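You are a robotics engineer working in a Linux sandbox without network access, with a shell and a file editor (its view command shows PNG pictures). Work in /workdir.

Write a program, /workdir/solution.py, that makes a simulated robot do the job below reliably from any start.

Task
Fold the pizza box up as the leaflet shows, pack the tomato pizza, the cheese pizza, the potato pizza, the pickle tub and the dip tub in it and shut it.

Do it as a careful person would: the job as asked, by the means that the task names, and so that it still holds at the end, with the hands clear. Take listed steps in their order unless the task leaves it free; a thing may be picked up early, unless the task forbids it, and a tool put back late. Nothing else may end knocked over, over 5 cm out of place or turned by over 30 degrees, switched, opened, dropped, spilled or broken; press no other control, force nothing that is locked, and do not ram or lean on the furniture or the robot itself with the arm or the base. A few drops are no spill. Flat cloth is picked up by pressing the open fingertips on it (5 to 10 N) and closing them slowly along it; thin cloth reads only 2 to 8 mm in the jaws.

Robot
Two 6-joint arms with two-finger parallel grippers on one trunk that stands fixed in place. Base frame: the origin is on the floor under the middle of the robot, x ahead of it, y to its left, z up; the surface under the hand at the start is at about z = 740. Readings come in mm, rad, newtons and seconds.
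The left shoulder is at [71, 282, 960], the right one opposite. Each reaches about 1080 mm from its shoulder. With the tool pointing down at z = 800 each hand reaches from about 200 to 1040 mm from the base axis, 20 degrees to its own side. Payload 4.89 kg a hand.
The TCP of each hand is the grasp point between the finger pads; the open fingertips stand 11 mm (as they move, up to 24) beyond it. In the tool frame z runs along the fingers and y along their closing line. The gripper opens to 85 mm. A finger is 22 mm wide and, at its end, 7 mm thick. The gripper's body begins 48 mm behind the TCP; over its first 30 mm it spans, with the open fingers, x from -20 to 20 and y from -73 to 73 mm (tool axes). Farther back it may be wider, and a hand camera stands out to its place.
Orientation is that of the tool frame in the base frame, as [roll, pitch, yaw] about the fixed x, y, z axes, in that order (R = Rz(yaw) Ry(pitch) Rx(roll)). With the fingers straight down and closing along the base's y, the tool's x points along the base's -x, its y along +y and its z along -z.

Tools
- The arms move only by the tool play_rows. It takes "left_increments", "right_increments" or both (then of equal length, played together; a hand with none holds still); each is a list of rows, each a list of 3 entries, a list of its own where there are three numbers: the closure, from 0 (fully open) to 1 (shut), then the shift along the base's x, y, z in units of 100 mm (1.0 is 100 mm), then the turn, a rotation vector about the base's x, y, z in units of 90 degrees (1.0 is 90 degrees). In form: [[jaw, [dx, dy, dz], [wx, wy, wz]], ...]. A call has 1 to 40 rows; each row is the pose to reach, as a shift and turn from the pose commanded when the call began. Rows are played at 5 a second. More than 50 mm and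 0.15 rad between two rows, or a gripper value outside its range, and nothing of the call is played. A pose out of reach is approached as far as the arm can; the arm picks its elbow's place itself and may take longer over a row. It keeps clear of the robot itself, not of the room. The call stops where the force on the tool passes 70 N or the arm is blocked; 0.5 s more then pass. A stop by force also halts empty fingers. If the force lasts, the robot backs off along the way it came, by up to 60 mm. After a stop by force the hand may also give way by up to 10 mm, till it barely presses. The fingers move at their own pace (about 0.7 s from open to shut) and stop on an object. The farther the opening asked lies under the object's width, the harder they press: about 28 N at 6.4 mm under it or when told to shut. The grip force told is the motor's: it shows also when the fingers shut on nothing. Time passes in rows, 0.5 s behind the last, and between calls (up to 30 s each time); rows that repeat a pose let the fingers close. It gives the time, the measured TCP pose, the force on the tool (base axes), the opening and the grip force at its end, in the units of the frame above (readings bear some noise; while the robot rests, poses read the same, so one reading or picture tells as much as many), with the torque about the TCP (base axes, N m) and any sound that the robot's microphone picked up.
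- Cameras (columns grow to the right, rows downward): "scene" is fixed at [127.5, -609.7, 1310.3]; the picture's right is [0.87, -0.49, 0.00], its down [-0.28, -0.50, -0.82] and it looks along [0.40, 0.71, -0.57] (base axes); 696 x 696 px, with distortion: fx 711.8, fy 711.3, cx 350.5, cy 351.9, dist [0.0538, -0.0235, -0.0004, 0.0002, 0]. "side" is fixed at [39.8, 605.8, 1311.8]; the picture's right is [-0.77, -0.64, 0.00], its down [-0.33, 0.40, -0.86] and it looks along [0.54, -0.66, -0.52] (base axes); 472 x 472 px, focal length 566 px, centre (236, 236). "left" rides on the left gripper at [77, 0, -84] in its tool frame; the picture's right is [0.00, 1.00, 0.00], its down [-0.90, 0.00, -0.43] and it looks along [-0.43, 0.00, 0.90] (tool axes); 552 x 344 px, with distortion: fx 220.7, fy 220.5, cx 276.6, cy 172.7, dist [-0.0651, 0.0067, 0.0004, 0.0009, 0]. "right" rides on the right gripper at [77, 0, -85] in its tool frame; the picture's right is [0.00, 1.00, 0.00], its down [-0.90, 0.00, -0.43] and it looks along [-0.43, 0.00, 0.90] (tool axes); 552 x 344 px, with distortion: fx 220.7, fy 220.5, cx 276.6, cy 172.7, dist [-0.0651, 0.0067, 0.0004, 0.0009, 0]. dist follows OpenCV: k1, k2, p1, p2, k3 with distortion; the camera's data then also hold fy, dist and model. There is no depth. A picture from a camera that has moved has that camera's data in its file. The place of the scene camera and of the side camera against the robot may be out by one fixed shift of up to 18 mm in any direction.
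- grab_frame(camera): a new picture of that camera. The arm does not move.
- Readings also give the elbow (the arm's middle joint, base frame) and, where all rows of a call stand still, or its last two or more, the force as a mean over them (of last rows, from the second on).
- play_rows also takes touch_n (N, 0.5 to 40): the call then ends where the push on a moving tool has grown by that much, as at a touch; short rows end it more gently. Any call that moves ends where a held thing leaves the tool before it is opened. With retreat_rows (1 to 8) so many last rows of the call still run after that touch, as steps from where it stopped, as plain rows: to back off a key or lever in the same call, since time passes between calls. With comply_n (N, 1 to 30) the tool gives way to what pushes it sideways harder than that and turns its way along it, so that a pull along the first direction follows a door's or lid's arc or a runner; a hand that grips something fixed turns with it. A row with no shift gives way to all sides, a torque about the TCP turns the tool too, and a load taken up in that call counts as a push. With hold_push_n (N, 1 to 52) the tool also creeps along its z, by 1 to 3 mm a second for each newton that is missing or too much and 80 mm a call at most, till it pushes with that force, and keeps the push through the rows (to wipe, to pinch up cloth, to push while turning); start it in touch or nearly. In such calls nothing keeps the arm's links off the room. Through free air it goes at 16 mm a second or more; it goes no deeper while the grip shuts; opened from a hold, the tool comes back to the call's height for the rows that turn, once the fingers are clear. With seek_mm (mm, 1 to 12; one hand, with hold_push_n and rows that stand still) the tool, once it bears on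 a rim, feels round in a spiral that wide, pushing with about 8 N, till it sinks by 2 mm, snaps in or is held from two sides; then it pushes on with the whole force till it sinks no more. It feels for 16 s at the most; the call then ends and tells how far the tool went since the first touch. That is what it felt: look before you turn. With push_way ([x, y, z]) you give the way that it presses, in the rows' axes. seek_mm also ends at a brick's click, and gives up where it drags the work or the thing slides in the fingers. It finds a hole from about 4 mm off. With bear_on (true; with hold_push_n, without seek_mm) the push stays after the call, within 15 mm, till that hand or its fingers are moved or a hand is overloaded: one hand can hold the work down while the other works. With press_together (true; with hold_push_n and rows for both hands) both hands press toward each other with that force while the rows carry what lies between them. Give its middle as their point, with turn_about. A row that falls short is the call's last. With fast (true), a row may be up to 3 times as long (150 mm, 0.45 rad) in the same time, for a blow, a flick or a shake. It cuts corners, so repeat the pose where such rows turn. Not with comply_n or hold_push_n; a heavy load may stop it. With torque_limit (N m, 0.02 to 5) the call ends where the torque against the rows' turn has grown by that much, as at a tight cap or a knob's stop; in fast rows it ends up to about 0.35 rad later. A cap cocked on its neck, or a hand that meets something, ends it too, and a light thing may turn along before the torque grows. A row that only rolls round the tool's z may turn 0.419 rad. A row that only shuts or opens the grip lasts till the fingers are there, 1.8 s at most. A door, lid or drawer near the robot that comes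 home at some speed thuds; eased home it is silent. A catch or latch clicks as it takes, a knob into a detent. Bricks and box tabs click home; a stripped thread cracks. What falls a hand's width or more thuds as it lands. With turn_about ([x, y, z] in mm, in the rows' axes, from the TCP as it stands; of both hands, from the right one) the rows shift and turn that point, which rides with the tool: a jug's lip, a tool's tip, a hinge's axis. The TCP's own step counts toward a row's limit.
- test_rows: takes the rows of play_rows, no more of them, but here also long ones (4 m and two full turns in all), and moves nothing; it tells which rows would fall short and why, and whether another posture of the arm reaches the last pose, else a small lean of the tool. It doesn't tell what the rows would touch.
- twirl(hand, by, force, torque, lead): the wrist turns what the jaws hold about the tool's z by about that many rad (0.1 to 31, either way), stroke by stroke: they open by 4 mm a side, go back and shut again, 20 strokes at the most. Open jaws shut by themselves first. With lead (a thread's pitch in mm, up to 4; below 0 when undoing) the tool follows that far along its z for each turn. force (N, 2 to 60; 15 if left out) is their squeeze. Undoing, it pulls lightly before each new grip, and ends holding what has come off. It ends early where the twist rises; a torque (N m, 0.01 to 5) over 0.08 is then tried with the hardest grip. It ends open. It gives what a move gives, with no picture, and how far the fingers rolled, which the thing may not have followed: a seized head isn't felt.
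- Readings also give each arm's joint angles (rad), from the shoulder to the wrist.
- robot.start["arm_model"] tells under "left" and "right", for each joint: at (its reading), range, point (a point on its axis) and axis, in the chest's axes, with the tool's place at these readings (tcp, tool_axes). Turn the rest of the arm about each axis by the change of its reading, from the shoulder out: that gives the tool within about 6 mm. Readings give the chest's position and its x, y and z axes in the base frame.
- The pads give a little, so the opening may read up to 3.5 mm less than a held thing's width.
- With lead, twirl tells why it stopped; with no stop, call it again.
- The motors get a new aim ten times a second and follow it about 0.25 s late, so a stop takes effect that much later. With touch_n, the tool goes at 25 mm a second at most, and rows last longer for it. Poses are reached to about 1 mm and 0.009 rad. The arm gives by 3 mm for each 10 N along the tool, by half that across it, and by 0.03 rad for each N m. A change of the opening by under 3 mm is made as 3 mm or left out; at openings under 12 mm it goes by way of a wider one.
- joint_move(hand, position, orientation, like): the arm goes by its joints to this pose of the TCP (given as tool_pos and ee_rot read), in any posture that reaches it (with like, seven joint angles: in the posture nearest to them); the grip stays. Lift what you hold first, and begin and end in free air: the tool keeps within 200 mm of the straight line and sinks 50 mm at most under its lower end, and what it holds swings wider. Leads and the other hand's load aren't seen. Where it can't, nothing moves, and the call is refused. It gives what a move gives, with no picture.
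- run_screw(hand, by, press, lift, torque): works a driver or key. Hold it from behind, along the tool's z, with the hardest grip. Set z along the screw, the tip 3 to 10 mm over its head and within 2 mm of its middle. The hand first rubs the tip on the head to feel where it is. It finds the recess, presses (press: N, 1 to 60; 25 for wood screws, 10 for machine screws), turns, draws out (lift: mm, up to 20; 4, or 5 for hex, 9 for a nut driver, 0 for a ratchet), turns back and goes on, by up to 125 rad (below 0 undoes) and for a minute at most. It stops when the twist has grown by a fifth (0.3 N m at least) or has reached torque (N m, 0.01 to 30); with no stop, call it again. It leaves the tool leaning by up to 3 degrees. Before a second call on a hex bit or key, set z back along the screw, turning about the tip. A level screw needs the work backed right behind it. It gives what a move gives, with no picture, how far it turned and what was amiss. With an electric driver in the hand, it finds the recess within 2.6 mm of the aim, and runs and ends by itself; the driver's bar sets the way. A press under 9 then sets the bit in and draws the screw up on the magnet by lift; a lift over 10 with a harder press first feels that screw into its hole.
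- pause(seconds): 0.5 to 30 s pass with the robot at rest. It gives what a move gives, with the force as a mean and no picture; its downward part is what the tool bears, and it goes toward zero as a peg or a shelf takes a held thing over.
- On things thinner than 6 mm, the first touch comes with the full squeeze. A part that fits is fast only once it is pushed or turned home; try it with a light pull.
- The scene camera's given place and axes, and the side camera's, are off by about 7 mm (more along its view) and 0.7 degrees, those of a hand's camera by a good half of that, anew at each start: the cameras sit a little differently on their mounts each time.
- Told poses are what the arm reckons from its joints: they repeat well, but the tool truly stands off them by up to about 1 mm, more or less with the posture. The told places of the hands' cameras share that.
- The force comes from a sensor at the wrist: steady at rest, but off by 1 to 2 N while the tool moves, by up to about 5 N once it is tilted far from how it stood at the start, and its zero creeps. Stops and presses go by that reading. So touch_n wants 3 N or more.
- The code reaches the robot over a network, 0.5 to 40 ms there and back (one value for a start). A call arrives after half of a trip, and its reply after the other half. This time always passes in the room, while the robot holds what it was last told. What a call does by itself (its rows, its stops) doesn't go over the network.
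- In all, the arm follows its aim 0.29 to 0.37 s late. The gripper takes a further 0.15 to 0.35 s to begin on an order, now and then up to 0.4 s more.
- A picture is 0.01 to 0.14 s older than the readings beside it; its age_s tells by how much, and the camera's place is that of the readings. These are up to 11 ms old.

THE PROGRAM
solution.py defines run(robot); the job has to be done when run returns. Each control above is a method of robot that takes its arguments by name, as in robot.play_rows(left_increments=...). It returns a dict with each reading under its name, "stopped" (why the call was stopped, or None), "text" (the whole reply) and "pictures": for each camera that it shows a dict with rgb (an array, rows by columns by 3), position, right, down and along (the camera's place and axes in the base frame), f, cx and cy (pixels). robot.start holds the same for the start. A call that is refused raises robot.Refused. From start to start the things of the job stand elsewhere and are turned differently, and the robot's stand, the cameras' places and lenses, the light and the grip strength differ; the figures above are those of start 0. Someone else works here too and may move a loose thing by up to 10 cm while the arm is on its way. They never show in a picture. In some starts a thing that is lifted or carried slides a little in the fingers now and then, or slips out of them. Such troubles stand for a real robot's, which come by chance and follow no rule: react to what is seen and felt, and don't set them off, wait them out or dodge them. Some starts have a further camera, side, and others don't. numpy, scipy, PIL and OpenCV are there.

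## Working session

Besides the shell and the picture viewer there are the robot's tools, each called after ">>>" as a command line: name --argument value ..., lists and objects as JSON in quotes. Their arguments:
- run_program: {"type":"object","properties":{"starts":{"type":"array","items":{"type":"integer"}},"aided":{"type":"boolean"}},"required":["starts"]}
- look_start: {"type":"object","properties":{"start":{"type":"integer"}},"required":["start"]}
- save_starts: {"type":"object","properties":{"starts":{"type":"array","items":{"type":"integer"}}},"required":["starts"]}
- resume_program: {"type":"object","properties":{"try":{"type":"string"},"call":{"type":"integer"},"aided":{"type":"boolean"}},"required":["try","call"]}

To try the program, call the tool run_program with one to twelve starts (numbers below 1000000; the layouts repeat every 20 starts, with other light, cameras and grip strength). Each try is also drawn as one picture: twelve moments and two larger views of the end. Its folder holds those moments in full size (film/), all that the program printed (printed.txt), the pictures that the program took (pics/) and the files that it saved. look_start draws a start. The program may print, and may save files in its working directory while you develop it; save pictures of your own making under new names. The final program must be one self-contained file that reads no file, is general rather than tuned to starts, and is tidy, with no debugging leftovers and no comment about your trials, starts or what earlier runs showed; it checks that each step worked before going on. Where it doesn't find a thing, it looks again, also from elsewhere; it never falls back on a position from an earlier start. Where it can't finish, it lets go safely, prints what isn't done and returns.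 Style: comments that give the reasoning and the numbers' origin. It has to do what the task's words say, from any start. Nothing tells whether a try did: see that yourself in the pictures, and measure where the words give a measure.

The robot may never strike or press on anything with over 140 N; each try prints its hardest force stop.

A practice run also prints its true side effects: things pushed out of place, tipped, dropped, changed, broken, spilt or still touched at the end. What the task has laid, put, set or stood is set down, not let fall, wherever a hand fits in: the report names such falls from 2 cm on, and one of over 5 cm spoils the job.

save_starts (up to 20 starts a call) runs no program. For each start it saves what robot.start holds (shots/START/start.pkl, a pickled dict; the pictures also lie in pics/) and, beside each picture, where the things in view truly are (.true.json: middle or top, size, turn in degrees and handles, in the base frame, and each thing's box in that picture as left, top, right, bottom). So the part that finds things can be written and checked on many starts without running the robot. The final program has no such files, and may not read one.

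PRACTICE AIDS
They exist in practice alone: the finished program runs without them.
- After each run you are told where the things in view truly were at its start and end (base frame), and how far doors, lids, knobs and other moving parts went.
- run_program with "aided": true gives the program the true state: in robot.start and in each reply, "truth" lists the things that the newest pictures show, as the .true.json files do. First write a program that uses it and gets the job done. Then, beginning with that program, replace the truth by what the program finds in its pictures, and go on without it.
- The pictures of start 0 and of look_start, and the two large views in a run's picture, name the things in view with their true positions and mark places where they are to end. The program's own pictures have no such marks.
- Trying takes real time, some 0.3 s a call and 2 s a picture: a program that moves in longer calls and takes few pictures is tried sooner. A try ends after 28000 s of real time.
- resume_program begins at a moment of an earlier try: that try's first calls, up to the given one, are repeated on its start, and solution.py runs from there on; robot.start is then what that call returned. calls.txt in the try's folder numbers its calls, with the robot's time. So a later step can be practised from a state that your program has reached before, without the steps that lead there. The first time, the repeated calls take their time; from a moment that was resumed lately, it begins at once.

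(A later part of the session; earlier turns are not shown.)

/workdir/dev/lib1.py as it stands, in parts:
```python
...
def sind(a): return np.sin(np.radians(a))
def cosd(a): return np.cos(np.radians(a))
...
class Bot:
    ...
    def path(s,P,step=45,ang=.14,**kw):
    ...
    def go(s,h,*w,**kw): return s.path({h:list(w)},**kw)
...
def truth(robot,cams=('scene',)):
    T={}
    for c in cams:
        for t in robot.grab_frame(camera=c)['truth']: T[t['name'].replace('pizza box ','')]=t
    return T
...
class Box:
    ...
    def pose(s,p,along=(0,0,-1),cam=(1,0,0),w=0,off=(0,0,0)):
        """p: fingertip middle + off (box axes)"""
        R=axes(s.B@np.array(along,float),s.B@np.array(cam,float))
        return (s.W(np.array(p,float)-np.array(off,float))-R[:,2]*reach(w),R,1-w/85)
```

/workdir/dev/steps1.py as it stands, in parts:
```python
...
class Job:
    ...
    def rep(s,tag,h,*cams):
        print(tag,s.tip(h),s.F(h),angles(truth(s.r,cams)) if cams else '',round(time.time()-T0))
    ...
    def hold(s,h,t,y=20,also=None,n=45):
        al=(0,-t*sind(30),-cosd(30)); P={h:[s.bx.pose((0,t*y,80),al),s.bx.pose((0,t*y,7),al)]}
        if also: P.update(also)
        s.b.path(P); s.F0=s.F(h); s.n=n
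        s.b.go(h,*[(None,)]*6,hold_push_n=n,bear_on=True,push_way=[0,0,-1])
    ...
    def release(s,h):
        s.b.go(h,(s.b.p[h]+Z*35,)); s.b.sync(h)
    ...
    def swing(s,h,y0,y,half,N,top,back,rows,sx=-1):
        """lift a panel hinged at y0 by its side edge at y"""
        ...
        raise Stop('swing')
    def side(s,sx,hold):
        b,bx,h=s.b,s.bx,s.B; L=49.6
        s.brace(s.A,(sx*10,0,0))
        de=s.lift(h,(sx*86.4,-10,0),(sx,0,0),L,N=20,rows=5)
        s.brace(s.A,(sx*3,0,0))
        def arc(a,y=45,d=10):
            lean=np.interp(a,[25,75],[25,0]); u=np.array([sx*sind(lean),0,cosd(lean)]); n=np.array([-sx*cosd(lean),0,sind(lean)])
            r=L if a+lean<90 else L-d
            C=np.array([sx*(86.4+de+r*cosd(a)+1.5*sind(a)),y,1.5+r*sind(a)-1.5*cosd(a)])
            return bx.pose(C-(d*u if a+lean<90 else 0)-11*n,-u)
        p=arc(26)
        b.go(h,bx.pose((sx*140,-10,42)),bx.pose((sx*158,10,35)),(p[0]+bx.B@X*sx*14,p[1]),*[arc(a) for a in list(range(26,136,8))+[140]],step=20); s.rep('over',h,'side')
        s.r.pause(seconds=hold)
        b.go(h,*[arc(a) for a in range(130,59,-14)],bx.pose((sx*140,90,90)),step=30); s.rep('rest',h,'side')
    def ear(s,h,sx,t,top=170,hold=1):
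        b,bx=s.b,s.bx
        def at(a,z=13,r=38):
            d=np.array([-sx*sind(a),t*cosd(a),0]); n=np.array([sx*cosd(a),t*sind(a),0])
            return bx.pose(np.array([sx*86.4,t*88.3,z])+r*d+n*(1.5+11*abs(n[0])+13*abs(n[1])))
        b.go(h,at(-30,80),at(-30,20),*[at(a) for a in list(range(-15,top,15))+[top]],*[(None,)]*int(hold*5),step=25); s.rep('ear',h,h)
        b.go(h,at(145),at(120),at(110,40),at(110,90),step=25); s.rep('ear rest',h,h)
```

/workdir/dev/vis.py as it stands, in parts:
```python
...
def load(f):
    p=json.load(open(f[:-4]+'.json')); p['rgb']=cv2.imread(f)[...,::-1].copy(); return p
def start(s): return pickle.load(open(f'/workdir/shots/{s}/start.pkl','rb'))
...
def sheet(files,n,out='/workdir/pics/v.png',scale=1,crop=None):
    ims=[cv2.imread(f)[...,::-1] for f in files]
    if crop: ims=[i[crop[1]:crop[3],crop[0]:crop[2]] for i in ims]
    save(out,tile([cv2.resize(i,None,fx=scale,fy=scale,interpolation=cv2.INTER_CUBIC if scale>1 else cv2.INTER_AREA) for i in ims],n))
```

View /workdir/runs/022_start6/film.png

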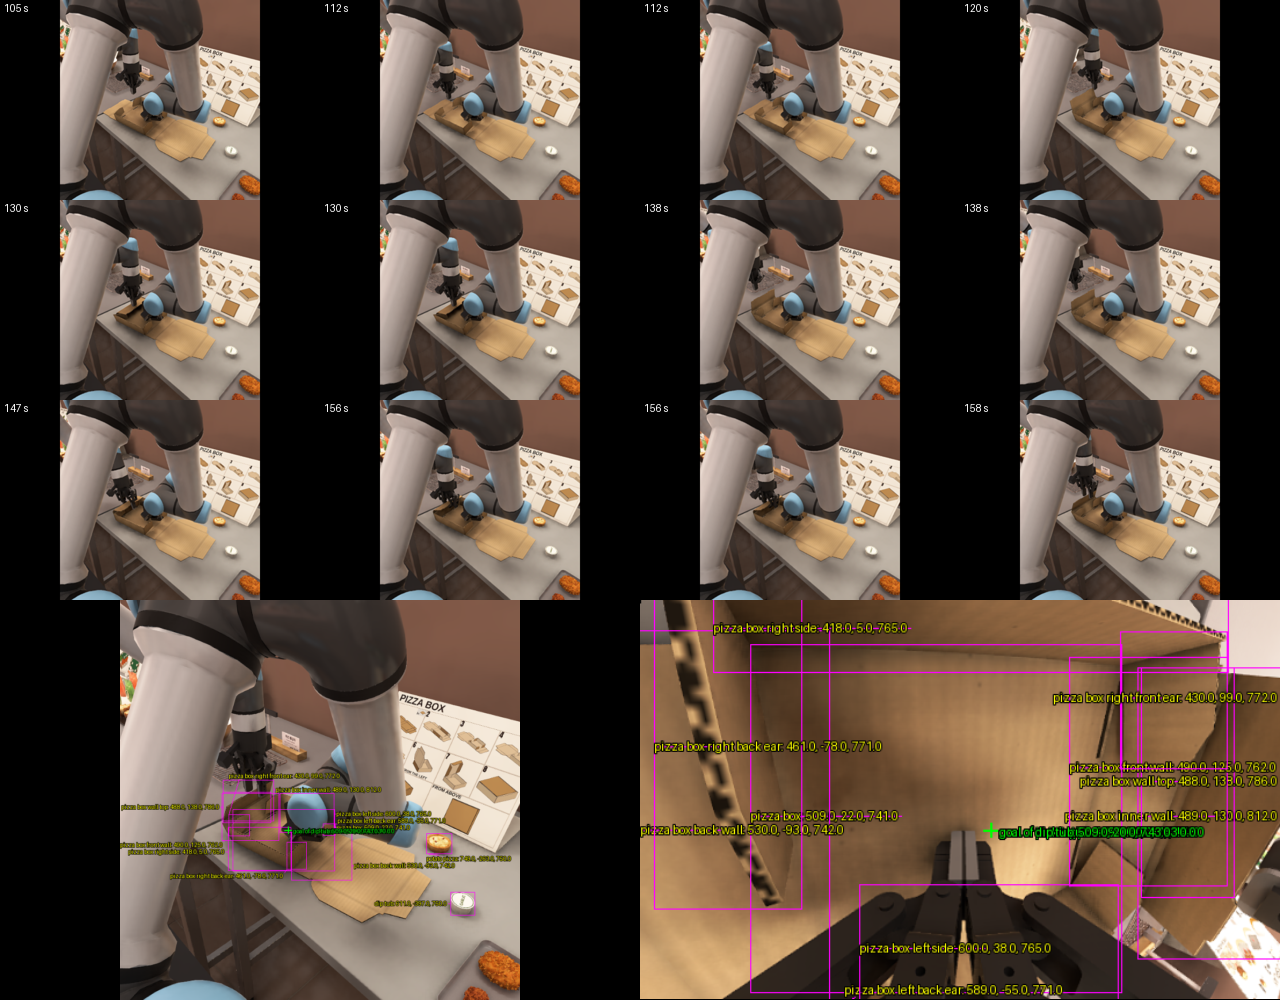

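View /workdir/start0/pics/000_scene.png

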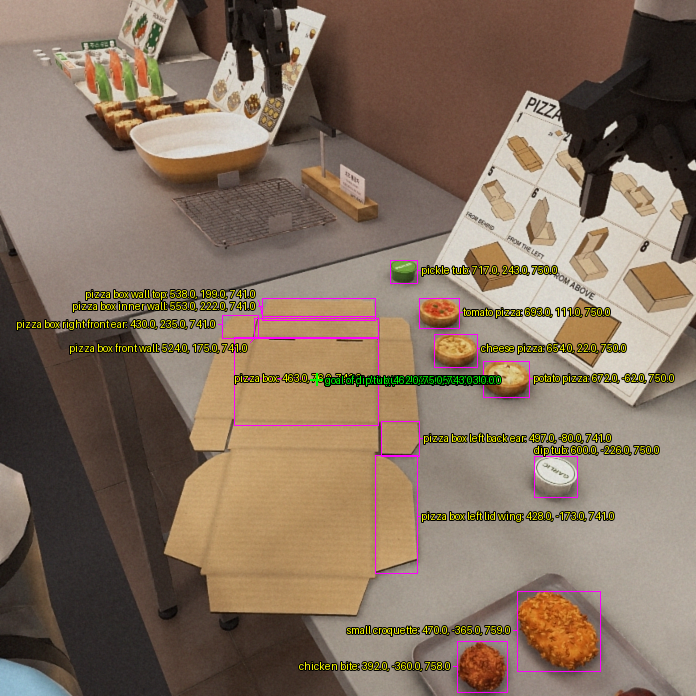

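```bash
cd /workdir; python -c "
import sys; sys.path.insert(0,'dev')
from vis import *
d='runs/022_start6/pics/'
sheet([d+f+'_left.png' for f in '082 087 091 095 097 100'.split()],2,scale=1.3)"; ls runs/022_start6/pics/ ; cat shots/6/pics/*side.true.json | python -c "
import json,sys
for t in json.load(sys.stdin): print(t)" | head -40
```

```text
070_side.json
070_side.png
071_left.json
071_left.png
082_left.json
082_left.png
087_left.json
087_left.png
091_left.json
091_left.png
092_side.json
092_side.png
095_left.json
095_left.png
097_left.json
097_left.png
100_left.json
100_left.png
102_left.json
102_left.png
105_left.json
105_left.png
107_left.json
107_left.png
108_side.json
108_side.png
time_s
things
```

View /workdir/pics/v.png

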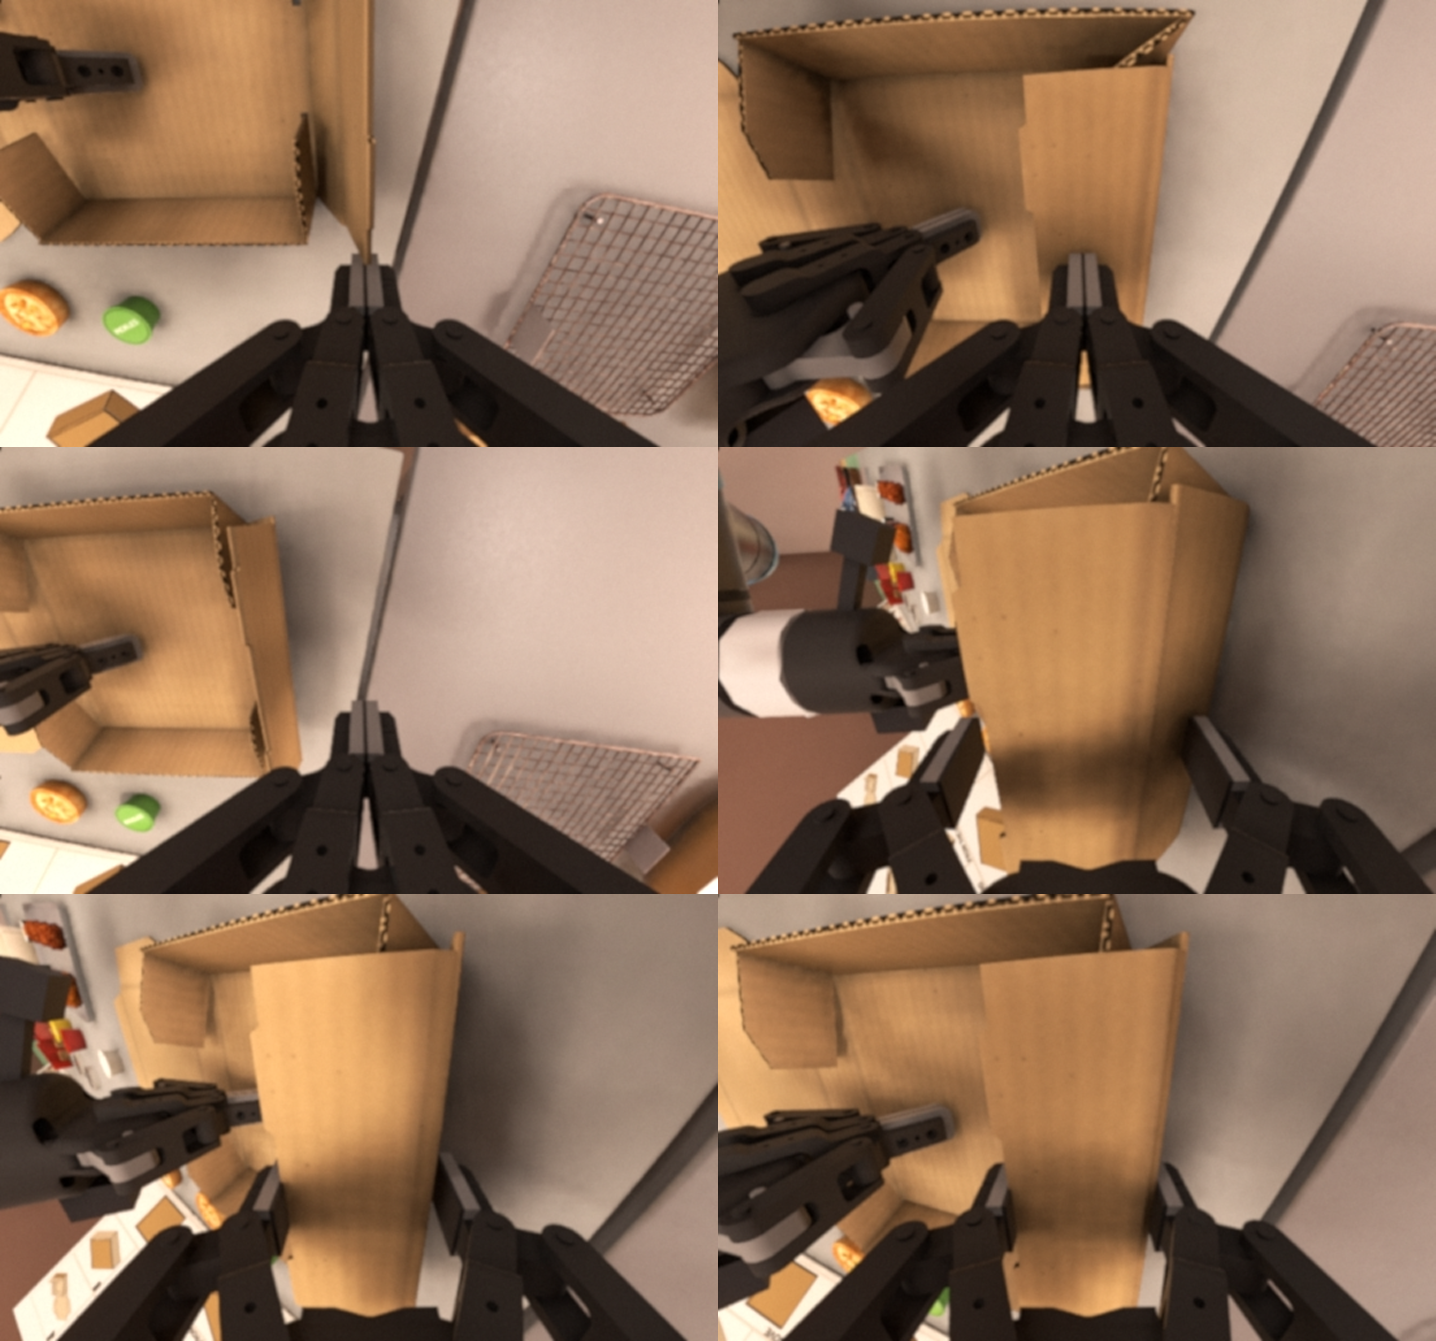

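```bash
cd /workdir; cat runs/021_start6/printed.txt; ls runs/021_start6 runs/021_start6/pics | head -60; python - <<'E'
import json,glob
f=sorted(glob.glob('shots/6/pics/*side.true.json'))[0]
for t in json.load(open(f))['things']:
    if 'pizza box' in t['name']: print(t)
E
```

```text
  load -0.4 -0.1 n 10.2 fz 1.8 r -0.7 up 0.1
  swung 8.3 [-8.3 -1.2 -0.3]
swung [ -91.6 -124.3   85.9] [-8.5 -1.5  0.1] fwall=66 iwall=4 lbear=88 lfear=89 lside=75 rbear=88 rside=76 wtop=6 box [508.0, 22.0, 741.0]-170.0 37
lifted [   0.3 -245.1   54.6] [-0.2  0.7  0. ] iwall=1 lbear=88 lfear=89 lside=75 rbear=88 rfear=87 rside=76 wtop=1 box [508.0, 22.0, 741.0]-170.0 48
up [   0.8 -131.2   88.6] [ 0.2 -1.2  0. ] fwall=85 iwall=5 lbear=88 lside=75 rbear=88 rfear=88 rside=76 wtop=6 box [508.0, 22.0, 741.0]-170.0 56
roll 60 [  0.1 -90.1  75.4] [-1.5 -0.2  5.6] fwall=95 iwall=13 lbear=88 lfear=113 lside=74 rbear=88 rfear=117 wtop=31 box [508.0, 22.0, 741.0]-170.0 62
50.3
roll 100 [ -0.2 -81.5  53.6] [0.  2.4 6.8] fwall=90 iwall=13 lbear=88 lfear=117 lside=80 rbear=88 rfear=116 wtop=67 box [508.0, 22.0, 741.0]-170.0 68
61.2
roll 130 [ -0.3 -78.2  35.4] [-0.4  0.1  7.8] fwall=89 iwall=8 lbear=88 lfear=110 lside=84 rbear=88 rfear=108 wtop=75 box [508.0, 22.0, 741.0]-170.0 75
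43.7
roll 160 [ -0.5 -80.4  25. ] [ 0.4  2.3 11.7] fwall=88 iwall=11 lbear=88 lfear=106 lside=85 rbear=88 rfear=104 wtop=76 box [508.0, 22.0, 741.0]-170.0 82
42.9
pinched [ -0.7 -87.5  19.1] [0.2 0.9 8.4] fwall=80 iwall=10 lbear=88 lfear=96 lside=89 rbear=88 rfear=93 wtop=91 box [508.0, 22.0, 741.0]-170.0 99
44.5 6.0
Traceback (most recent call last):
  File "solution.py", line 189, in run
    front(j)
    ~~~~~^^^
  File "solution.py", line 184, in front
    b.go(h,bx.pose((0,-88.3-de,20),w=40),(None,),(None,),bx.pose((0,-88.3-de,120),w=40))
    ~~~~^^^^^^^^^^^^^^^^^^^^^^^^^^^^^^^^^^^^^^^^^^^^^^^^^^^^^^^^^^^^^^^^^^^^^^^^^^^^^^^^
  File "solution.py", line 52, in go
    def go(s,h,*w,**kw): return s.path({h:list(w)},**kw)
                                ~~~~~~^^^^^^^^^^^^^^^^^^
  File "solution.py", line 44, in path
    if 'as much' not in s.last['stopped']: raise Stop(s.last['stopped'])
                                           ^^^^^^^^^^^^^^^^^^^^^^^^^^^^^
<run_path>.Stop: stopped in row 3 (left hand): the held thing left the tool; the commanded pose is now the measured one
runs/021_start6:
calls.txt
film
film.png
pics
printed.txt
solution.py

runs/021_start6/pics:
070_side.json
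070_side.png
071_left.json
071_left.png
081_left.json
081_left.png
084_left.json
084_left.png
085_side.json
085_side.png
088_left.json
088_left.png
089_side.json
089_side.png
091_left.json
091_left.png
092_side.json
092_side.png
094_left.json
094_left.png
095_side.json
095_side.png
097_left.json
097_left.png
098_side.json
098_side.png
101_left.json
101_left.png
102_side.json
102_side.png
104_left.json
104_left.png
105_side.json
105_side.png
{'name': 'pizza box', 'centre': [509.0, 21.0, 741.0], 'size': [173.0, 183.0, 3.0], 'yaw': -170.0, 'tilt': 0, 'foot_top_z': [740.0, 743.0], 'box': [173, 219, 244, 258]}
{'name': 'pizza box inside', 'top': [510.0, 20.0, 743.0], 'size': [146.0, 146.0], 'yaw': -170.0}
{'name': 'pizza box lid flap', 'centre': [566.0, -308.0, 741.0], 'handles': [[568.0, -320.0, 741.0]], 'moves': 'turns', 'axis': [-0.99, -0.17, 0.0], 'pivot': [562.0, -288.0, 741.0], 'now': 0.0, 'shut_open': [90.0, 0.0], 'box': [241, 274, 285, 297]}
{'name': 'pizza box front wall', 'centre': [490.0, 136.0, 741.0], 'moves': 'turns', 'axis': [0.99, 0.17, 0.0], 'pivot': [494.0, 112.0, 741.0], 'now': -0.0, 'shut_open': [90.0, 0.0], 'box': [166, 213, 215, 233]}
{'name': 'pizza box left front ear', 'centre': [599.0, 156.0, 741.0], 'handles': [[585.0, 177.0, 741.0]], 'moves': 'turns', 'axis': [0.99, 0.17, 0.0], 'pivot': [604.0, 127.0, 741.0], 'now': -0.0, 'shut_open': [90.0, 0.0], 'box': [207, 209, 225, 219]}
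{'name': 'pizza box wall top', 'centre': [485.0, 164.0, 741.0], 'moves': 'turns', 'axis': [0.99, 0.17, 0.0], 'pivot': [485.0, 160.0, 741.0], 'now': -0.0, 'shut_open': [90.0, 0.0], 'box': [166, 212, 206, 227]}
{'name': 'pizza box inner wall', 'centre': [480.0, 191.0, 741.0], 'handles': [[478.0, 206.0, 741.0]], 'moves': 'turns', 'axis': [0.99, 0.17, 0.0], 'pivot': [484.0, 167.0, 741.0], 'now': 0.0, 'shut_open': [90.0, 0.0], 'box': [160, 207, 205, 226]}
{'name': 'pizza box left side', 'centre': [619.0, 40.0, 741.0], 'moves': 'turns', 'axis': [0.17, -0.99, 0.0], 'pivot': [594.0, 36.0, 741.0], 'now': 0.0, 'shut_open': [90.0, 0.0], 'box': [216, 215, 254, 241]}
{'name': 'pizza box lid', 'centre': [548.0, -203.0, 741.0], 'moves': 'turns', 'axis': [-0.99, -0.17, 0.0], 'pivot': [533.0, -117.0, 741.0], 'now': 0.0, 'shut_open': [90.0, 0.0], 'box': [210, 249, 282, 292]}
```

```bash
cd /workdir
cat > dev/steps2.py <<'E'
def chain(a1,a2,a3,rho):
    """point on the inner wall's outer face, (y,z)"""
    d=lambda A: np.array([-cosd(A),sind(A)]); A=a1+a2+a3
    return np.array([-91.6,1.5])+48.9*d(a1)+6.9*d(a1+a2)+rho*d(A)+1.5*np.array([-sind(A),-cosd(A)])
def knee(k,rho,a1=90):
    a2=min(.85*k,88); return chain(a1,a2,k-a2,rho)
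def front0(s):
    s.swing(s.A,-91.6,-184,82.5,9,70,40,10)
def front1(s,look=True):
    b,bx,h=s.b,s.bx,s.A
    at=lambda p: bx.pose((0,p[0],p[1]),cam=(0,-1,0))
    rise=lambda a: at(chain(a,0,0,47.2)-(11,np.interp(a,[70,90],[14,5])))
    p=rise(32)
    b.go(h,bx.pose((-110,-215,65)),(p[0]-bx.B@Y*18,p[1]),*[rise(a) for a in range(32,93,6)],step=20)
    def roll(k):
        a1=np.interp(k,[0,20,60,100,135],[91,91,82,82,90]); up=a1+k<180
        rho=43 if up else np.interp(k,[110,160],[21,32])
        return at(knee(k,rho,a1)-(11 if up else -11,0))
    for K in (range(8,49,8),range(56,89,8),range(96,129,8),range(136,161,8),range(164,185,4)):
        b.go(h,*[roll(k) for k in K],step=8)
        if look: s.rep('roll %d'%K[-1],h,'left','right')
    p=roll(184)
    b.go(h,(p[0]-bx.B@Y*6,),step=2); s.rep('push',h,'left','right')
    b.go(h,at((-55,22)),at((-60,90)),at((-100,130)),step=20); s.rep('free',h,'left','right','side')
E
cat dev/lib1.py dev/steps1.py dev/steps2.py > solution.py; cat >> solution.py <<'E'
def run(robot):
    j=Job(robot,truth(robot,('side',))); b,bx=j.b,j.bx
    front1(j)
E
```

```text
(no output)
```

>>> resume_program --try "022_start6" --call 65 --aided true

```text
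start 6: the program crashed; ended at 134 s after 12 calls; force stops 1, the hardest at 77 N; side effects: pz box is still touched; pz box inner is still touched; picture: runs/023_start6/film.png
truly, at the start (base frame, mm): pizza box middle [509.0, 21.0, 741.0], turned -170.0 degrees; tomato pizza middle [765.0, 108.0, 750.0], turned 124.0 degrees; pizza box inside top [510.0, 20.0, 743.0], turned -170.0 degrees; cheese pizza middle [728.0, -128.0, 750.0], turned 83.0 degrees; potato pizza middle [749.0, -263.0, 750.0], turned 123.0 degrees; pickle tub middle [718.0, -27.0, 750.0], turned 129.0 degrees; dip tub middle [611.0, -397.0, 750.0], turned 17.0 degrees; pizza box lid flap middle [566.0, -308.0, 741.0], turned to 0.0 degrees (shut 90.0, open 0.0); pizza box front wall middle [490.0, 136.0, 741.0], turned to -0.0 degrees (shut 90.0, open 0.0); pizza box left front ear middle [599.0, 156.0, 741.0], turned to -0.0 degrees (shut 90.0, open 0.0); small croquette middle [520.0, -515.0, 759.0], turned -90.0 degrees; pizza box wall top middle [485.0, 164.0, 741.0], turned to -0.0 degrees (shut 90.0, open 0.0); pizza box inner wall middle [480.0, 191.0, 741.0], turned to 0.0 degrees (shut 90.0, open 0.0); pizza box left side middle [619.0, 40.0, 741.0], turned to 0.0 degrees (shut 90.0, open 0.0); pizza box lid middle [548.0, -203.0, 741.0], turned to 0.0 degrees (shut 90.0, open 0.0); chicken bite middle [442.0, -510.0, 758.0], turned -90.0 degrees
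truly, at the end (base frame, mm): pizza box middle [509.0, 21.0, 741.0], turned -170.0 degrees; tomato pizza middle [765.0, 108.0, 750.0], turned 124.0 degrees; pizza box inside top [509.0, 19.0, 743.0], turned -170.0 degrees; cheese pizza middle [728.0, -128.0, 750.0], turned 83.0 degrees; potato pizza middle [749.0, -263.0, 750.0], turned 123.0 degrees; pickle tub middle [718.0, -27.0, 750.0], turned 129.0 degrees; dip tub middle [611.0, -397.0, 750.0], turned 17.0 degrees; pizza box inner wall middle [499.0, 78.0, 797.0], turned to 37.0 degrees (shut 90.0, open 0.0); pizza box wall top middle [494.0, 104.0, 793.0], turned to 43.4 degrees (shut 90.0, open 0.0); pizza box front wall middle [493.0, 109.0, 766.0], turned to 95.0 degrees (shut 90.0, open 0.0); pizza box left back ear middle [589.0, -55.0, 771.0], turned to 87.7 degrees (shut 90.0, open 0.0); pizza box left front ear middle [562.0, 105.0, 771.0], turned to 121.2 degrees (shut 90.0, open 0.0); pizza box back wall middle [530.0, -93.0, 742.0], turned to 0.1 degrees (shut 90.0, open 0.0); pizza box right front ear middle [430.0, 81.0, 771.0], turned to 122.1 degrees (shut 90.0, open 0.0); pizza box right back ear middle [462.0, -78.0, 771.0], turned to 87.6 degrees (shut 90.0, open 0.0); pizza box left side middle [599.0, 37.0, 766.0], turned to 78.5 degrees (shut 90.0, open 0.0)
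truly, parts that move: pizza box lid flap turns from 90 (shut) to 0 (open) degrees: 0 at the start, 0 to 0 on the way, 0 at the end; pizza box front wall turns from 90 (shut) to 0 (open) degrees: -0 at the start, -0 to 96 on the way, 95 at the end; pizza box left front ear turns from 90 (shut) to 0 (open) degrees: -0 at the start, -0 to 121.2 on the way, 121.2 at the end; pizza box wall top turns from 90 (shut) to 0 (open) degrees: -0 at the start, -0 to 53.1 on the way, 43.4 at the end; pizza box inner wall turns from 90 (shut) to 0 (open) degrees: 0 at the start, 0 to 39.5 on the way, 37 at the end; pizza box left side turns from 90 (shut) to 0 (open) degrees: 0 at the start, 0 to 78.5 on the way, 78.5 at the end; pizza box lid turns from 90 (shut) to 0 (open) degrees: 0 at the start, 0 to 0 on the way, 0 at the end; pizza box left back ear turns from 90 (shut) to 0 (open) degrees: 87.7 at the start, 87.7 to 87.7 on the way, 87.7 at the end
roll 48 [ -0.2 -75.   89.8] [-0.4 -1.8  3.2] fwall=95 iwall=13 lbear=88 lfear=112 lside=75 rbear=88 rside=76 wtop=15 box [508.0, 22.0, 741.0]-170.0 68
roll 88 [ -0.3 -59.9  65.2] [-0.6 -1.2  8.1] fwall=96 iwall=13 lbear=88 lfear=119 lside=76 rbear=88 rfear=119 wtop=53 box [508.0, 22.0, 741.0]-170.0 74
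SHORT left [-0.6  4.4 21.1]
roll 128 [ -0.5 -58.4  58.3] [  8.2 -26.   54.1] fwall=96 iwall=40 lbear=88 lfear=121 lside=78 rbear=88 rfear=121 wtop=40 box [508.0, 22.0, 741.0]-170.0 80
STOP stopped in row 3 (left hand): the force on the tool passed its limit at 77 N (the readings are from after the stop); the commanded pose is now the measured one
Traceback (most recent call last):
  File "solution.py", line 186, in run
    front1(j)
    ~~~~~~^^^
  File "solution.py", line 179, in front1
    b.go(h,*[roll(k) for k in K],step=8)
    ~~~~^^^^^^^^^^^^^^^^^^^^^^^^^^^^^^^^
  File "solution.py", line 53, in go
    def go(s,h,*w,**kw): return s.path({h:list(w)},**kw)
                                ~~~~~~^^^^^^^^^^^^^^^^^^
  File "solution.py", line 45, in path
    if 'as much' not in s.last['stopped'] and 'held thing' not in s.last['stopped']: raise Stop(s.last['stopped'])
                                                                                     ^^^^^^^^^^^^^^^^^^^^^^^^^^^^^
<run_path>.Stop: stopped in row 3 (left hand): the force on the tool passed its limit at 77 N (the readings are from after the stop); the commanded pose is now the measured one
```

```bash
cd /workdir; cut -c1-150 runs/016_start6/printed.txt | tail -22; sed -n 28,56p runs/016_start6/calls.txt | tr '\n' ';'; sed -n '/^def run/,$p' runs/016_start6/solution.py
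```

```text
  lifted 8.0 [-8.  -0.8  3. ]
  brace [ 2.6 -0.4 43.8]
over [-70.2  45.   30.8] [-4.8  0.3  4.5] left side=135  box [509.0, 21.0, 741.0]-170.0 57
rest [-140.    90.5   90.5] [-0.2  0.4 -0.1] left side=80 left back ear=-1 left front ear=-1  box [509.0, 21.0, 741.0]-170.0 79
  brace [-7.8  0.4 44.3]
  load 48.8 -0.1 n 21.4 fz 6.5 r 48.1 up 0.3
  load 48.8 -0.1 n 22.0 fz 4.5 r 48.1 up 0.4
  load 48.8 -0.1 n 17.5 fz 1.0 r 48.0 up 0.4
  lifted 16.3 [16.3  4.9 15. ]
  brace [-4.9 -0.7 44. ]
over [69.  44.7 29.3] [7.4 1.2 4.3] right side=137 right back ear=-4 left side=80 right front ear=-4 left front ear=-1  box [510.0, 21.0, 741.0]-170.0
rest [140.2  89.9  90. ] [ 0.6 -0.3 -0.5] right side=81 left side=80 left front ear=-1  box [510.0, 21.0, 741.0]-170.0 165
ear [64.8 53.3 12.6] [-1.9  0.4  0.4] right back ear=164 right side=77 left side=80 left front ear=-1  box [510.0, 21.0, 741.0]-170.0 180
ear rest [44.5 91.5 89.6] [-0.3  0.5 -0.2] right back ear=88 left side=80 right side=76 left front ear=-1  box [510.0, 21.0, 741.0]-170.0 186
ear [-65.7  52.7  13.1] [0.6 0.4 0.1] left back ear=164 left side=75 right side=76 left front ear=-1 right back ear=88  box [510.0, 21.0, 741.0]-170.0
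ear rest [-44.5  91.4  89.7] [-0.1  0.5 -0.7] left back ear=88 right side=76 left side=75 left front ear=-1 right back ear=88  box [510.0, 21.0, 741.0
SHORT left [ -5.4  -0.9 -19.1]
ear [ 64.8 -53.7  13.7] [-0.8 -0.4  0.4] right front ear=162 right side=77 left back ear=88 right back ear=88 left side=75  box [508.0, 21.0, 741.0]-1
ear rest [ 43.9 -91.7  90. ] [-0.2  0.6  0.6] right front ear=87 left back ear=88 right back ear=88 left side=75 right side=76  box [508.0, 21.0, 741.
ear [-66.9 -52.9  13.6] [0.8 0.6 1.4] left front ear=167 left side=75 left back ear=88 right back ear=88 right side=76 right front ear=87  box [508.0,
ear rest [-45.3 -91.6  90.5] [-0.2 -0.8  0. ] left front ear=89 left back ear=88 right back ear=88 left side=75 right side=76 right front ear=87  box 
end [  -0.3 -199.4  159.5] [-0.8  0.1  0.3] left back ear=88 right back ear=88 left side=75 right side=76 left front ear=89 right front ear=87  box [5
28 54.3 s play_rows;29 54.3 s grab_frame;30 61.8 s pause;31 64.3 s play_rows;32 64.3 s grab_frame;33 69.8 s play_rows;34 69.8 s grab_frame;35 71.6 s play_rows;36 71.6 s grab_frame;37 78.1 s play_rows;38 78.1 s grab_frame;39 80.0 s play_rows;40 80.0 s grab_frame;41 80.8 s play_rows;42 83.6 s play_rows;43 85.5 s play_rows;44 87.3 s play_rows;45 93.8 s play_rows;46 93.8 s grab_frame;47 96.5 s play_rows;48 96.5 s grab_frame;49 103.0 s play_rows;50 103.0 s grab_frame;51 104.9 s play_rows;52 104.9 s grab_frame;53 106.4 s play_rows;54 106.4 s grab_frame;55 106.4 s grab_frame;56 106.4 s grab_frame;def run(robot):
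    j=Job(robot,{t['name']:t for t in robot.start['truth']}); b,bx=j.b,j.bx
    j.hold(j.A,-1,also={j.B:[bx.pose((-160,60,150)),bx.pose((-160,0,60))]})
    j.side(-1,7); b.go(j.B,bx.pose((150,110,90)),bx.pose((160,0,70)))
    j.side(1,7)
    j.ear(j.B,1,1); j.ear(j.B,-1,1)
    j.release(j.A)
    b.path({j.A:[bx.pose((0,-40,100),(0,sind(30),-cosd(30))),bx.pose((0,-200,120))],j.B:[bx.pose((0,120,120))]})
    j.hold(j.B,1,n=30)
    j.ear(j.A,1,-1); j.ear(j.A,-1,-1)
    b.go(j.A,bx.pose((0,-200,160))); j.rep('end',j.A,'side','scene',j.A)
```

```bash
cd /workdir
python - <<'E'
import re
s=open('/workdir/dev/steps1.py').read()
s=s.replace("b.go(h,at(145),at(120),at(110,40),at(110,90),step=25); s.rep('ear rest',h,h)","rest=.56*(top-10); b.go(h,*[at(a) for a in np.linspace(top,rest+20,3)[1:]],at(rest+20,40),at(rest+20,90),step=25); s.rep('ear rest',h,h)")
open('/workdir/dev/steps1.py','w').write(s)
E
cat dev/lib1.py dev/steps1.py dev/steps2.py > solution.py; cat >> solution.py <<'E'
def run(robot):
    j=Job(robot,truth(robot,('side',))); b,bx=j.b,j.bx
    j.n=45; b.go(j.B,*[(None,)]*3,hold_push_n=45,bear_on=True,push_way=[0,0,-1])
    j.ear(j.A,1,-1,118,0); j.ear(j.A,-1,-1,118,0)
    front0(j); front1(j)
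E
```

```text
(no output)
```

>>> resume_program --try "016_start6" --call 44 --aided true

```text
start 6: the program crashed; ended at 127 s after 29 calls; force stops 1, the hardest at 75 N; side effects: pz box is still touched; pz box inner is still touched; picture: runs/024_start6/film.png
truly, at the start (base frame, mm): pizza box middle [509.0, 21.0, 741.0], turned -170.0 degrees; tomato pizza middle [765.0, 108.0, 750.0], turned 124.0 degrees; pizza box inside top [510.0, 20.0, 743.0], turned -170.0 degrees; cheese pizza middle [728.0, -128.0, 750.0], turned 83.0 degrees; potato pizza middle [749.0, -263.0, 750.0], turned 123.0 degrees; pickle tub middle [718.0, -27.0, 750.0], turned 129.0 degrees; dip tub middle [611.0, -397.0, 750.0], turned 17.0 degrees; pizza box lid flap middle [566.0, -308.0, 741.0], turned to 0.0 degrees (shut 90.0, open 0.0); pizza box front wall middle [490.0, 136.0, 741.0], turned to -0.0 degrees (shut 90.0, open 0.0); pizza box left front ear middle [599.0, 156.0, 741.0], turned to -0.0 degrees (shut 90.0, open 0.0); small croquette middle [520.0, -515.0, 759.0], turned -90.0 degrees; pizza box wall top middle [485.0, 164.0, 741.0], turned to -0.0 degrees (shut 90.0, open 0.0); pizza box inner wall middle [480.0, 191.0, 741.0], turned to 0.0 degrees (shut 90.0, open 0.0); pizza box left side middle [619.0, 40.0, 741.0], turned to 0.0 degrees (shut 90.0, open 0.0); pizza box lid middle [548.0, -203.0, 741.0], turned to 0.0 degrees (shut 90.0, open 0.0); chicken bite middle [442.0, -510.0, 758.0], turned -90.0 degrees
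truly, at the end (base frame, mm): pizza box middle [509.0, 21.0, 741.0], turned -170.0 degrees; tomato pizza middle [765.0, 108.0, 750.0], turned 124.0 degrees; pizza box inside top [509.0, 19.0, 743.0], turned -170.0 degrees; cheese pizza middle [728.0, -128.0, 750.0], turned 83.0 degrees; potato pizza middle [749.0, -263.0, 750.0], turned 123.0 degrees; pickle tub middle [718.0, -27.0, 750.0], turned 129.0 degrees; dip tub middle [611.0, -397.0, 750.0], turned 17.0 degrees; pizza box inner wall middle [499.0, 75.0, 798.0], turned to 30.1 degrees (shut 90.0, open 0.0); pizza box wall top middle [495.0, 101.0, 792.0], turned to 43.0 degrees (shut 90.0, open 0.0); pizza box front wall middle [493.0, 108.0, 766.0], turned to 98.6 degrees (shut 90.0, open 0.0); pizza box back wall middle [530.0, -93.0, 742.0], turned to 0.3 degrees (shut 90.0, open 0.0); pizza box left back ear middle [590.0, -55.0, 772.0], turned to 87.7 degrees (shut 90.0, open 0.0); pizza box right back ear middle [459.0, -79.0, 772.0], turned to 87.6 degrees (shut 90.0, open 0.0); pizza box left front ear middle [568.0, 102.0, 771.0], turned to 131.4 degrees (shut 90.0, open 0.0); pizza box right front ear middle [426.0, 75.0, 771.0], turned to 132.7 degrees (shut 90.0, open 0.0); pizza box left side middle [601.0, 38.0, 765.0], turned to 74.4 degrees (shut 90.0, open 0.0)
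truly, parts that move: pizza box lid flap turns from 90 (shut) to 0 (open) degrees: 0 at the start, 0 to 0 on the way, 0 at the end; pizza box front wall turns from 90 (shut) to 0 (open) degrees: -0 at the start, -0 to 99.5 on the way, 98.6 at the end; pizza box left front ear turns from 90 (shut) to 0 (open) degrees: -0 at the start, -2.2 to 131.4 on the way, 131.4 at the end; pizza box wall top turns from 90 (shut) to 0 (open) degrees: -0 at the start, -0 to 47.1 on the way, 43 at the end; pizza box inner wall turns from 90 (shut) to 0 (open) degrees: 0 at the start, 0 to 31.4 on the way, 30.1 at the end; pizza box left side turns from 90 (shut) to 0 (open) degrees: 0 at the start, 0 to 135.4 on the way, 74.4 at the end; pizza box lid turns from 90 (shut) to 0 (open) degrees: 0 at the start, 0 to 0 on the way, -0 at the end; pizza box right side turns from 90 (shut) to 0 (open) degrees: 0 at the start, 0 to 137.4 on the way, 67.7 at the end
ear [ 43.7 -86.8  12.5] [-0.7 -0.7  0.3] lbear=88 lside=75 rbear=88 rfear=114 rside=86 box [508.0, 21.0, 741.0]-170.0 229
ear rest [  51.2 -111.3   89.4] [-0.   0.5  0. ] lbear=88 lside=75 rbear=88 rfear=60 rside=79 box [508.0, 21.0, 741.0]-170.0 235
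ear [-45.1 -86.9  12.7] [-0.3 -0.4  0.5] lbear=88 lfear=114 lside=86 rbear=88 rside=79 box [508.0, 22.0, 741.0]-170.0 249
ear rest [ -52.  -111.2   89.2] [-0.2  0.2 -0.5] lbear=88 lfear=57 lside=78 rbear=88 rside=79 box [508.0, 22.0, 741.0]-170.0 256
  load -0.6 0.1 n 9.7 fz 1.2 r -0.9 up -0.2
  swung 8.0 [-8.  -2.2 -1.5]
swung [ -91.6 -123.7   86.5] [-8.1 -2.2 -0.9] fwall=66 iwall=5 lbear=88 lfear=78 lside=67 rbear=88 rside=68 wtop=6 box [508.0, 22.0, 741.0]-170.0 284
roll 48 [ -0.1 -75.   89.9] [-0.6 -1.8  3.3] fwall=97 iwall=12 lbear=88 lfear=107 lside=66 rbear=88 rside=68 wtop=14 box [508.0, 22.0, 741.0]-170.0 310
roll 88 [ -0.2 -59.8  65.5] [ 0.6 -0.7 10.2] fwall=99 iwall=15 lbear=88 lfear=125 lside=72 rbear=88 rfear=125 wtop=47 box [508.0, 22.0, 741.0]-170.0 317
SHORT left [-0.3  3.8 22. ]
roll 128 [ -0.4 -57.8  59.2] [  9.2 -22.3  58.4] fwall=99 iwall=31 lbear=88 lfear=131 lside=74 rbear=88 rfear=131 wtop=41 box [509.0, 22.0, 741.0]-170.0 323
STOP stopped in row 3 (left hand): the force on the tool passed its limit at 75 N (the readings are from after the stop); the commanded pose is now the measured one
Traceback (most recent call last):
  File "solution.py", line 188, in run
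    front0(j); front1(j)
               ~~~~~~^^^
  File "solution.py", line 179, in front1
    b.go(h,*[roll(k) for k in K],step=8)
    ~~~~^^^^^^^^^^^^^^^^^^^^^^^^^^^^^^^^
  File "solution.py", line 53, in go
    def go(s,h,*w,**kw): return s.path({h:list(w)},**kw)
                                ~~~~~~^^^^^^^^^^^^^^^^^^
  File "solution.py", line 45, in path
    if 'as much' not in s.last['stopped'] and 'held thing' not in s.last['stopped']: raise Stop(s.last['stopped'])
                                                                                     ^^^^^^^^^^^^^^^^^^^^^^^^^^^^^
<run_path>.Stop: stopped in row 3 (left hand): the force on the tool passed its limit at 75 N (the readings are from after the stop); the commanded pose is now the measured one
```

```bash
cd /workdir
cut -c1-220 runs/010_start3/printed.txt
```

```text
 [74.1 20.  56.2] [ 4.  -1.5  2.4] [-1.4 -1.2 25.5] right side=129  box [513.0, -66.0, 741.0]179.0 8
held [128.3  19.6  48.8] [-0.2  0.1  0.8] [-1.2 -1.5 25.3] right side=76  box [513.0, -66.0, 741.0]180.0 33
 [67.  19.5 49.6] [10.5  1.1 11.6] [-1.6 -1.5 25.2] right side=143 right back ear=-16 right front ear=-16  box [513.0, -66.0, 741.0]180.0 40
 [61.3 19.5 39.4] [ 9.   3.7 17.6] [-2.6 -0.8 24.1] right side=160 right back ear=-74 right front ear=-74  box [513.0, -66.0, 741.0]180.0 44
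SHORT right [-2.3  0.6 11.4]
 [60.7 19.5 38.3] [14.8  2.8 30.8] [-2.5 -1.9 24.9] right side=162 right back ear=-79 right front ear=-79  box [513.0, -66.0, 741.0]180.0 48
released [123.3  19.2  54.1] [-0.5  0.3  0.8] [-1.6 -1.9 25. ] right side=90 right back ear=-39 right front ear=-39  box [513.0, -66.0, 741.0]180.0 57
STOP stopped in row 10 (left hand): the held thing left the tool; the commanded pose is now the measured one
STOP row 1 (right hand): the force on the tool changed
 [-19.2  19.1 101.5] [0.6 0.5 1. ] [ 0.3 -1.5  3.5]  65
STOP stopped in row 4 (right hand): the force on the tool passed its limit at 70 N (the readings are from after the stop); the commanded pose is now the measured one
lift [-10.2  19.7  27.6] [0.9 0.7 3. ] [ 1.  -0.4  2.3] right side=89 right back ear=-39  box [512.0, -62.0, 741.0]180.0 68
 [-45.1  20.4  27.9] [2.4 3.5 2.5] [-1.1 -3.8  2. ] right side=89 right front ear=-39  box [516.0, -62.0, 741.0]180.0 73
```

```bash
cd /workdir; python - <<'E'
s=open('/workdir/dev/steps1.py').read()
s=s.replace("def side(s,sx,hold):","def side(s,sx,hold,top=158):").replace("def arc(a,y=45,d=10):","def arc(a,y=52,d=10):")
s=s.replace("list(range(26,136,8))+[140]],step=20); s.rep('over',h,'side')","list(range(26,top-3,8))+[top]],step=20); s.rep('over',h,h)")
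s=s.replace("range(130,59,-14)],bx.pose((sx*140,90,90)),step=30); s.rep('rest',h,'side')","range(140,69,-14)],bx.pose((sx*130,90,90)),step=30); s.rep('rest',h,h)")
s=s.replace("b.go(h,at(-30,80),at(-30,20),*[at(a) for a in list(range(-15,top,15))+[top]],*[(None,)]*int(hold*5),step=25); s.rep('ear',h,h)","b.go(h,at(-50,80),at(-50,20),*[at(a) for a in list(range(-35,top,15))+[top]],*[(None,)]*int(hold*5),step=25)")
open('/workdir/dev/steps1.py','w').write(s)
E
cat dev/lib1.py dev/steps1.py dev/steps2.py > solution.py; cat >> solution.py <<'E'
def run(robot):
    j=Job(robot,{t['name']:t for t in robot.start['truth']}); b,bx=j.b,j.bx
    top={509:158,446:163,573:154}[int(round(bx.c[0]))]
    j.hold(j.A,-1,also={j.B:[bx.pose((-160,60,150)),bx.pose((-160,0,60))]})
    j.side(-1,7,top); b.go(j.B,bx.pose((150,110,90)),bx.pose((160,0,70)))
    j.side(1,7,top)
    j.ear(j.B,1,1); j.ear(j.B,-1,1)
    j.release(j.A)
    b.path({j.A:[bx.pose((0,-40,100),(0,sind(30),-cosd(30))),bx.pose((0,-200,120))],j.B:[bx.pose((0,120,120))]})
    j.hold(j.B,1,y=35)
    j.ear(j.A,1,-1); j.ear(j.A,-1,-1)
    front0(j); front1(j)
E
for s in 1 4 6; do python - <<E
import json,glob
for f in sorted(glob.glob('shots/$s/pics/*scene.true.json')):
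    print([t['centre'] for t in json.load(open(f))['things'] if t['name']=='pizza box'])
E
done
```

```text
[[446.0, 108.0, 741.0]]
[[573.0, 74.0, 741.0]]
[[509.0, 21.0, 741.0]]
```

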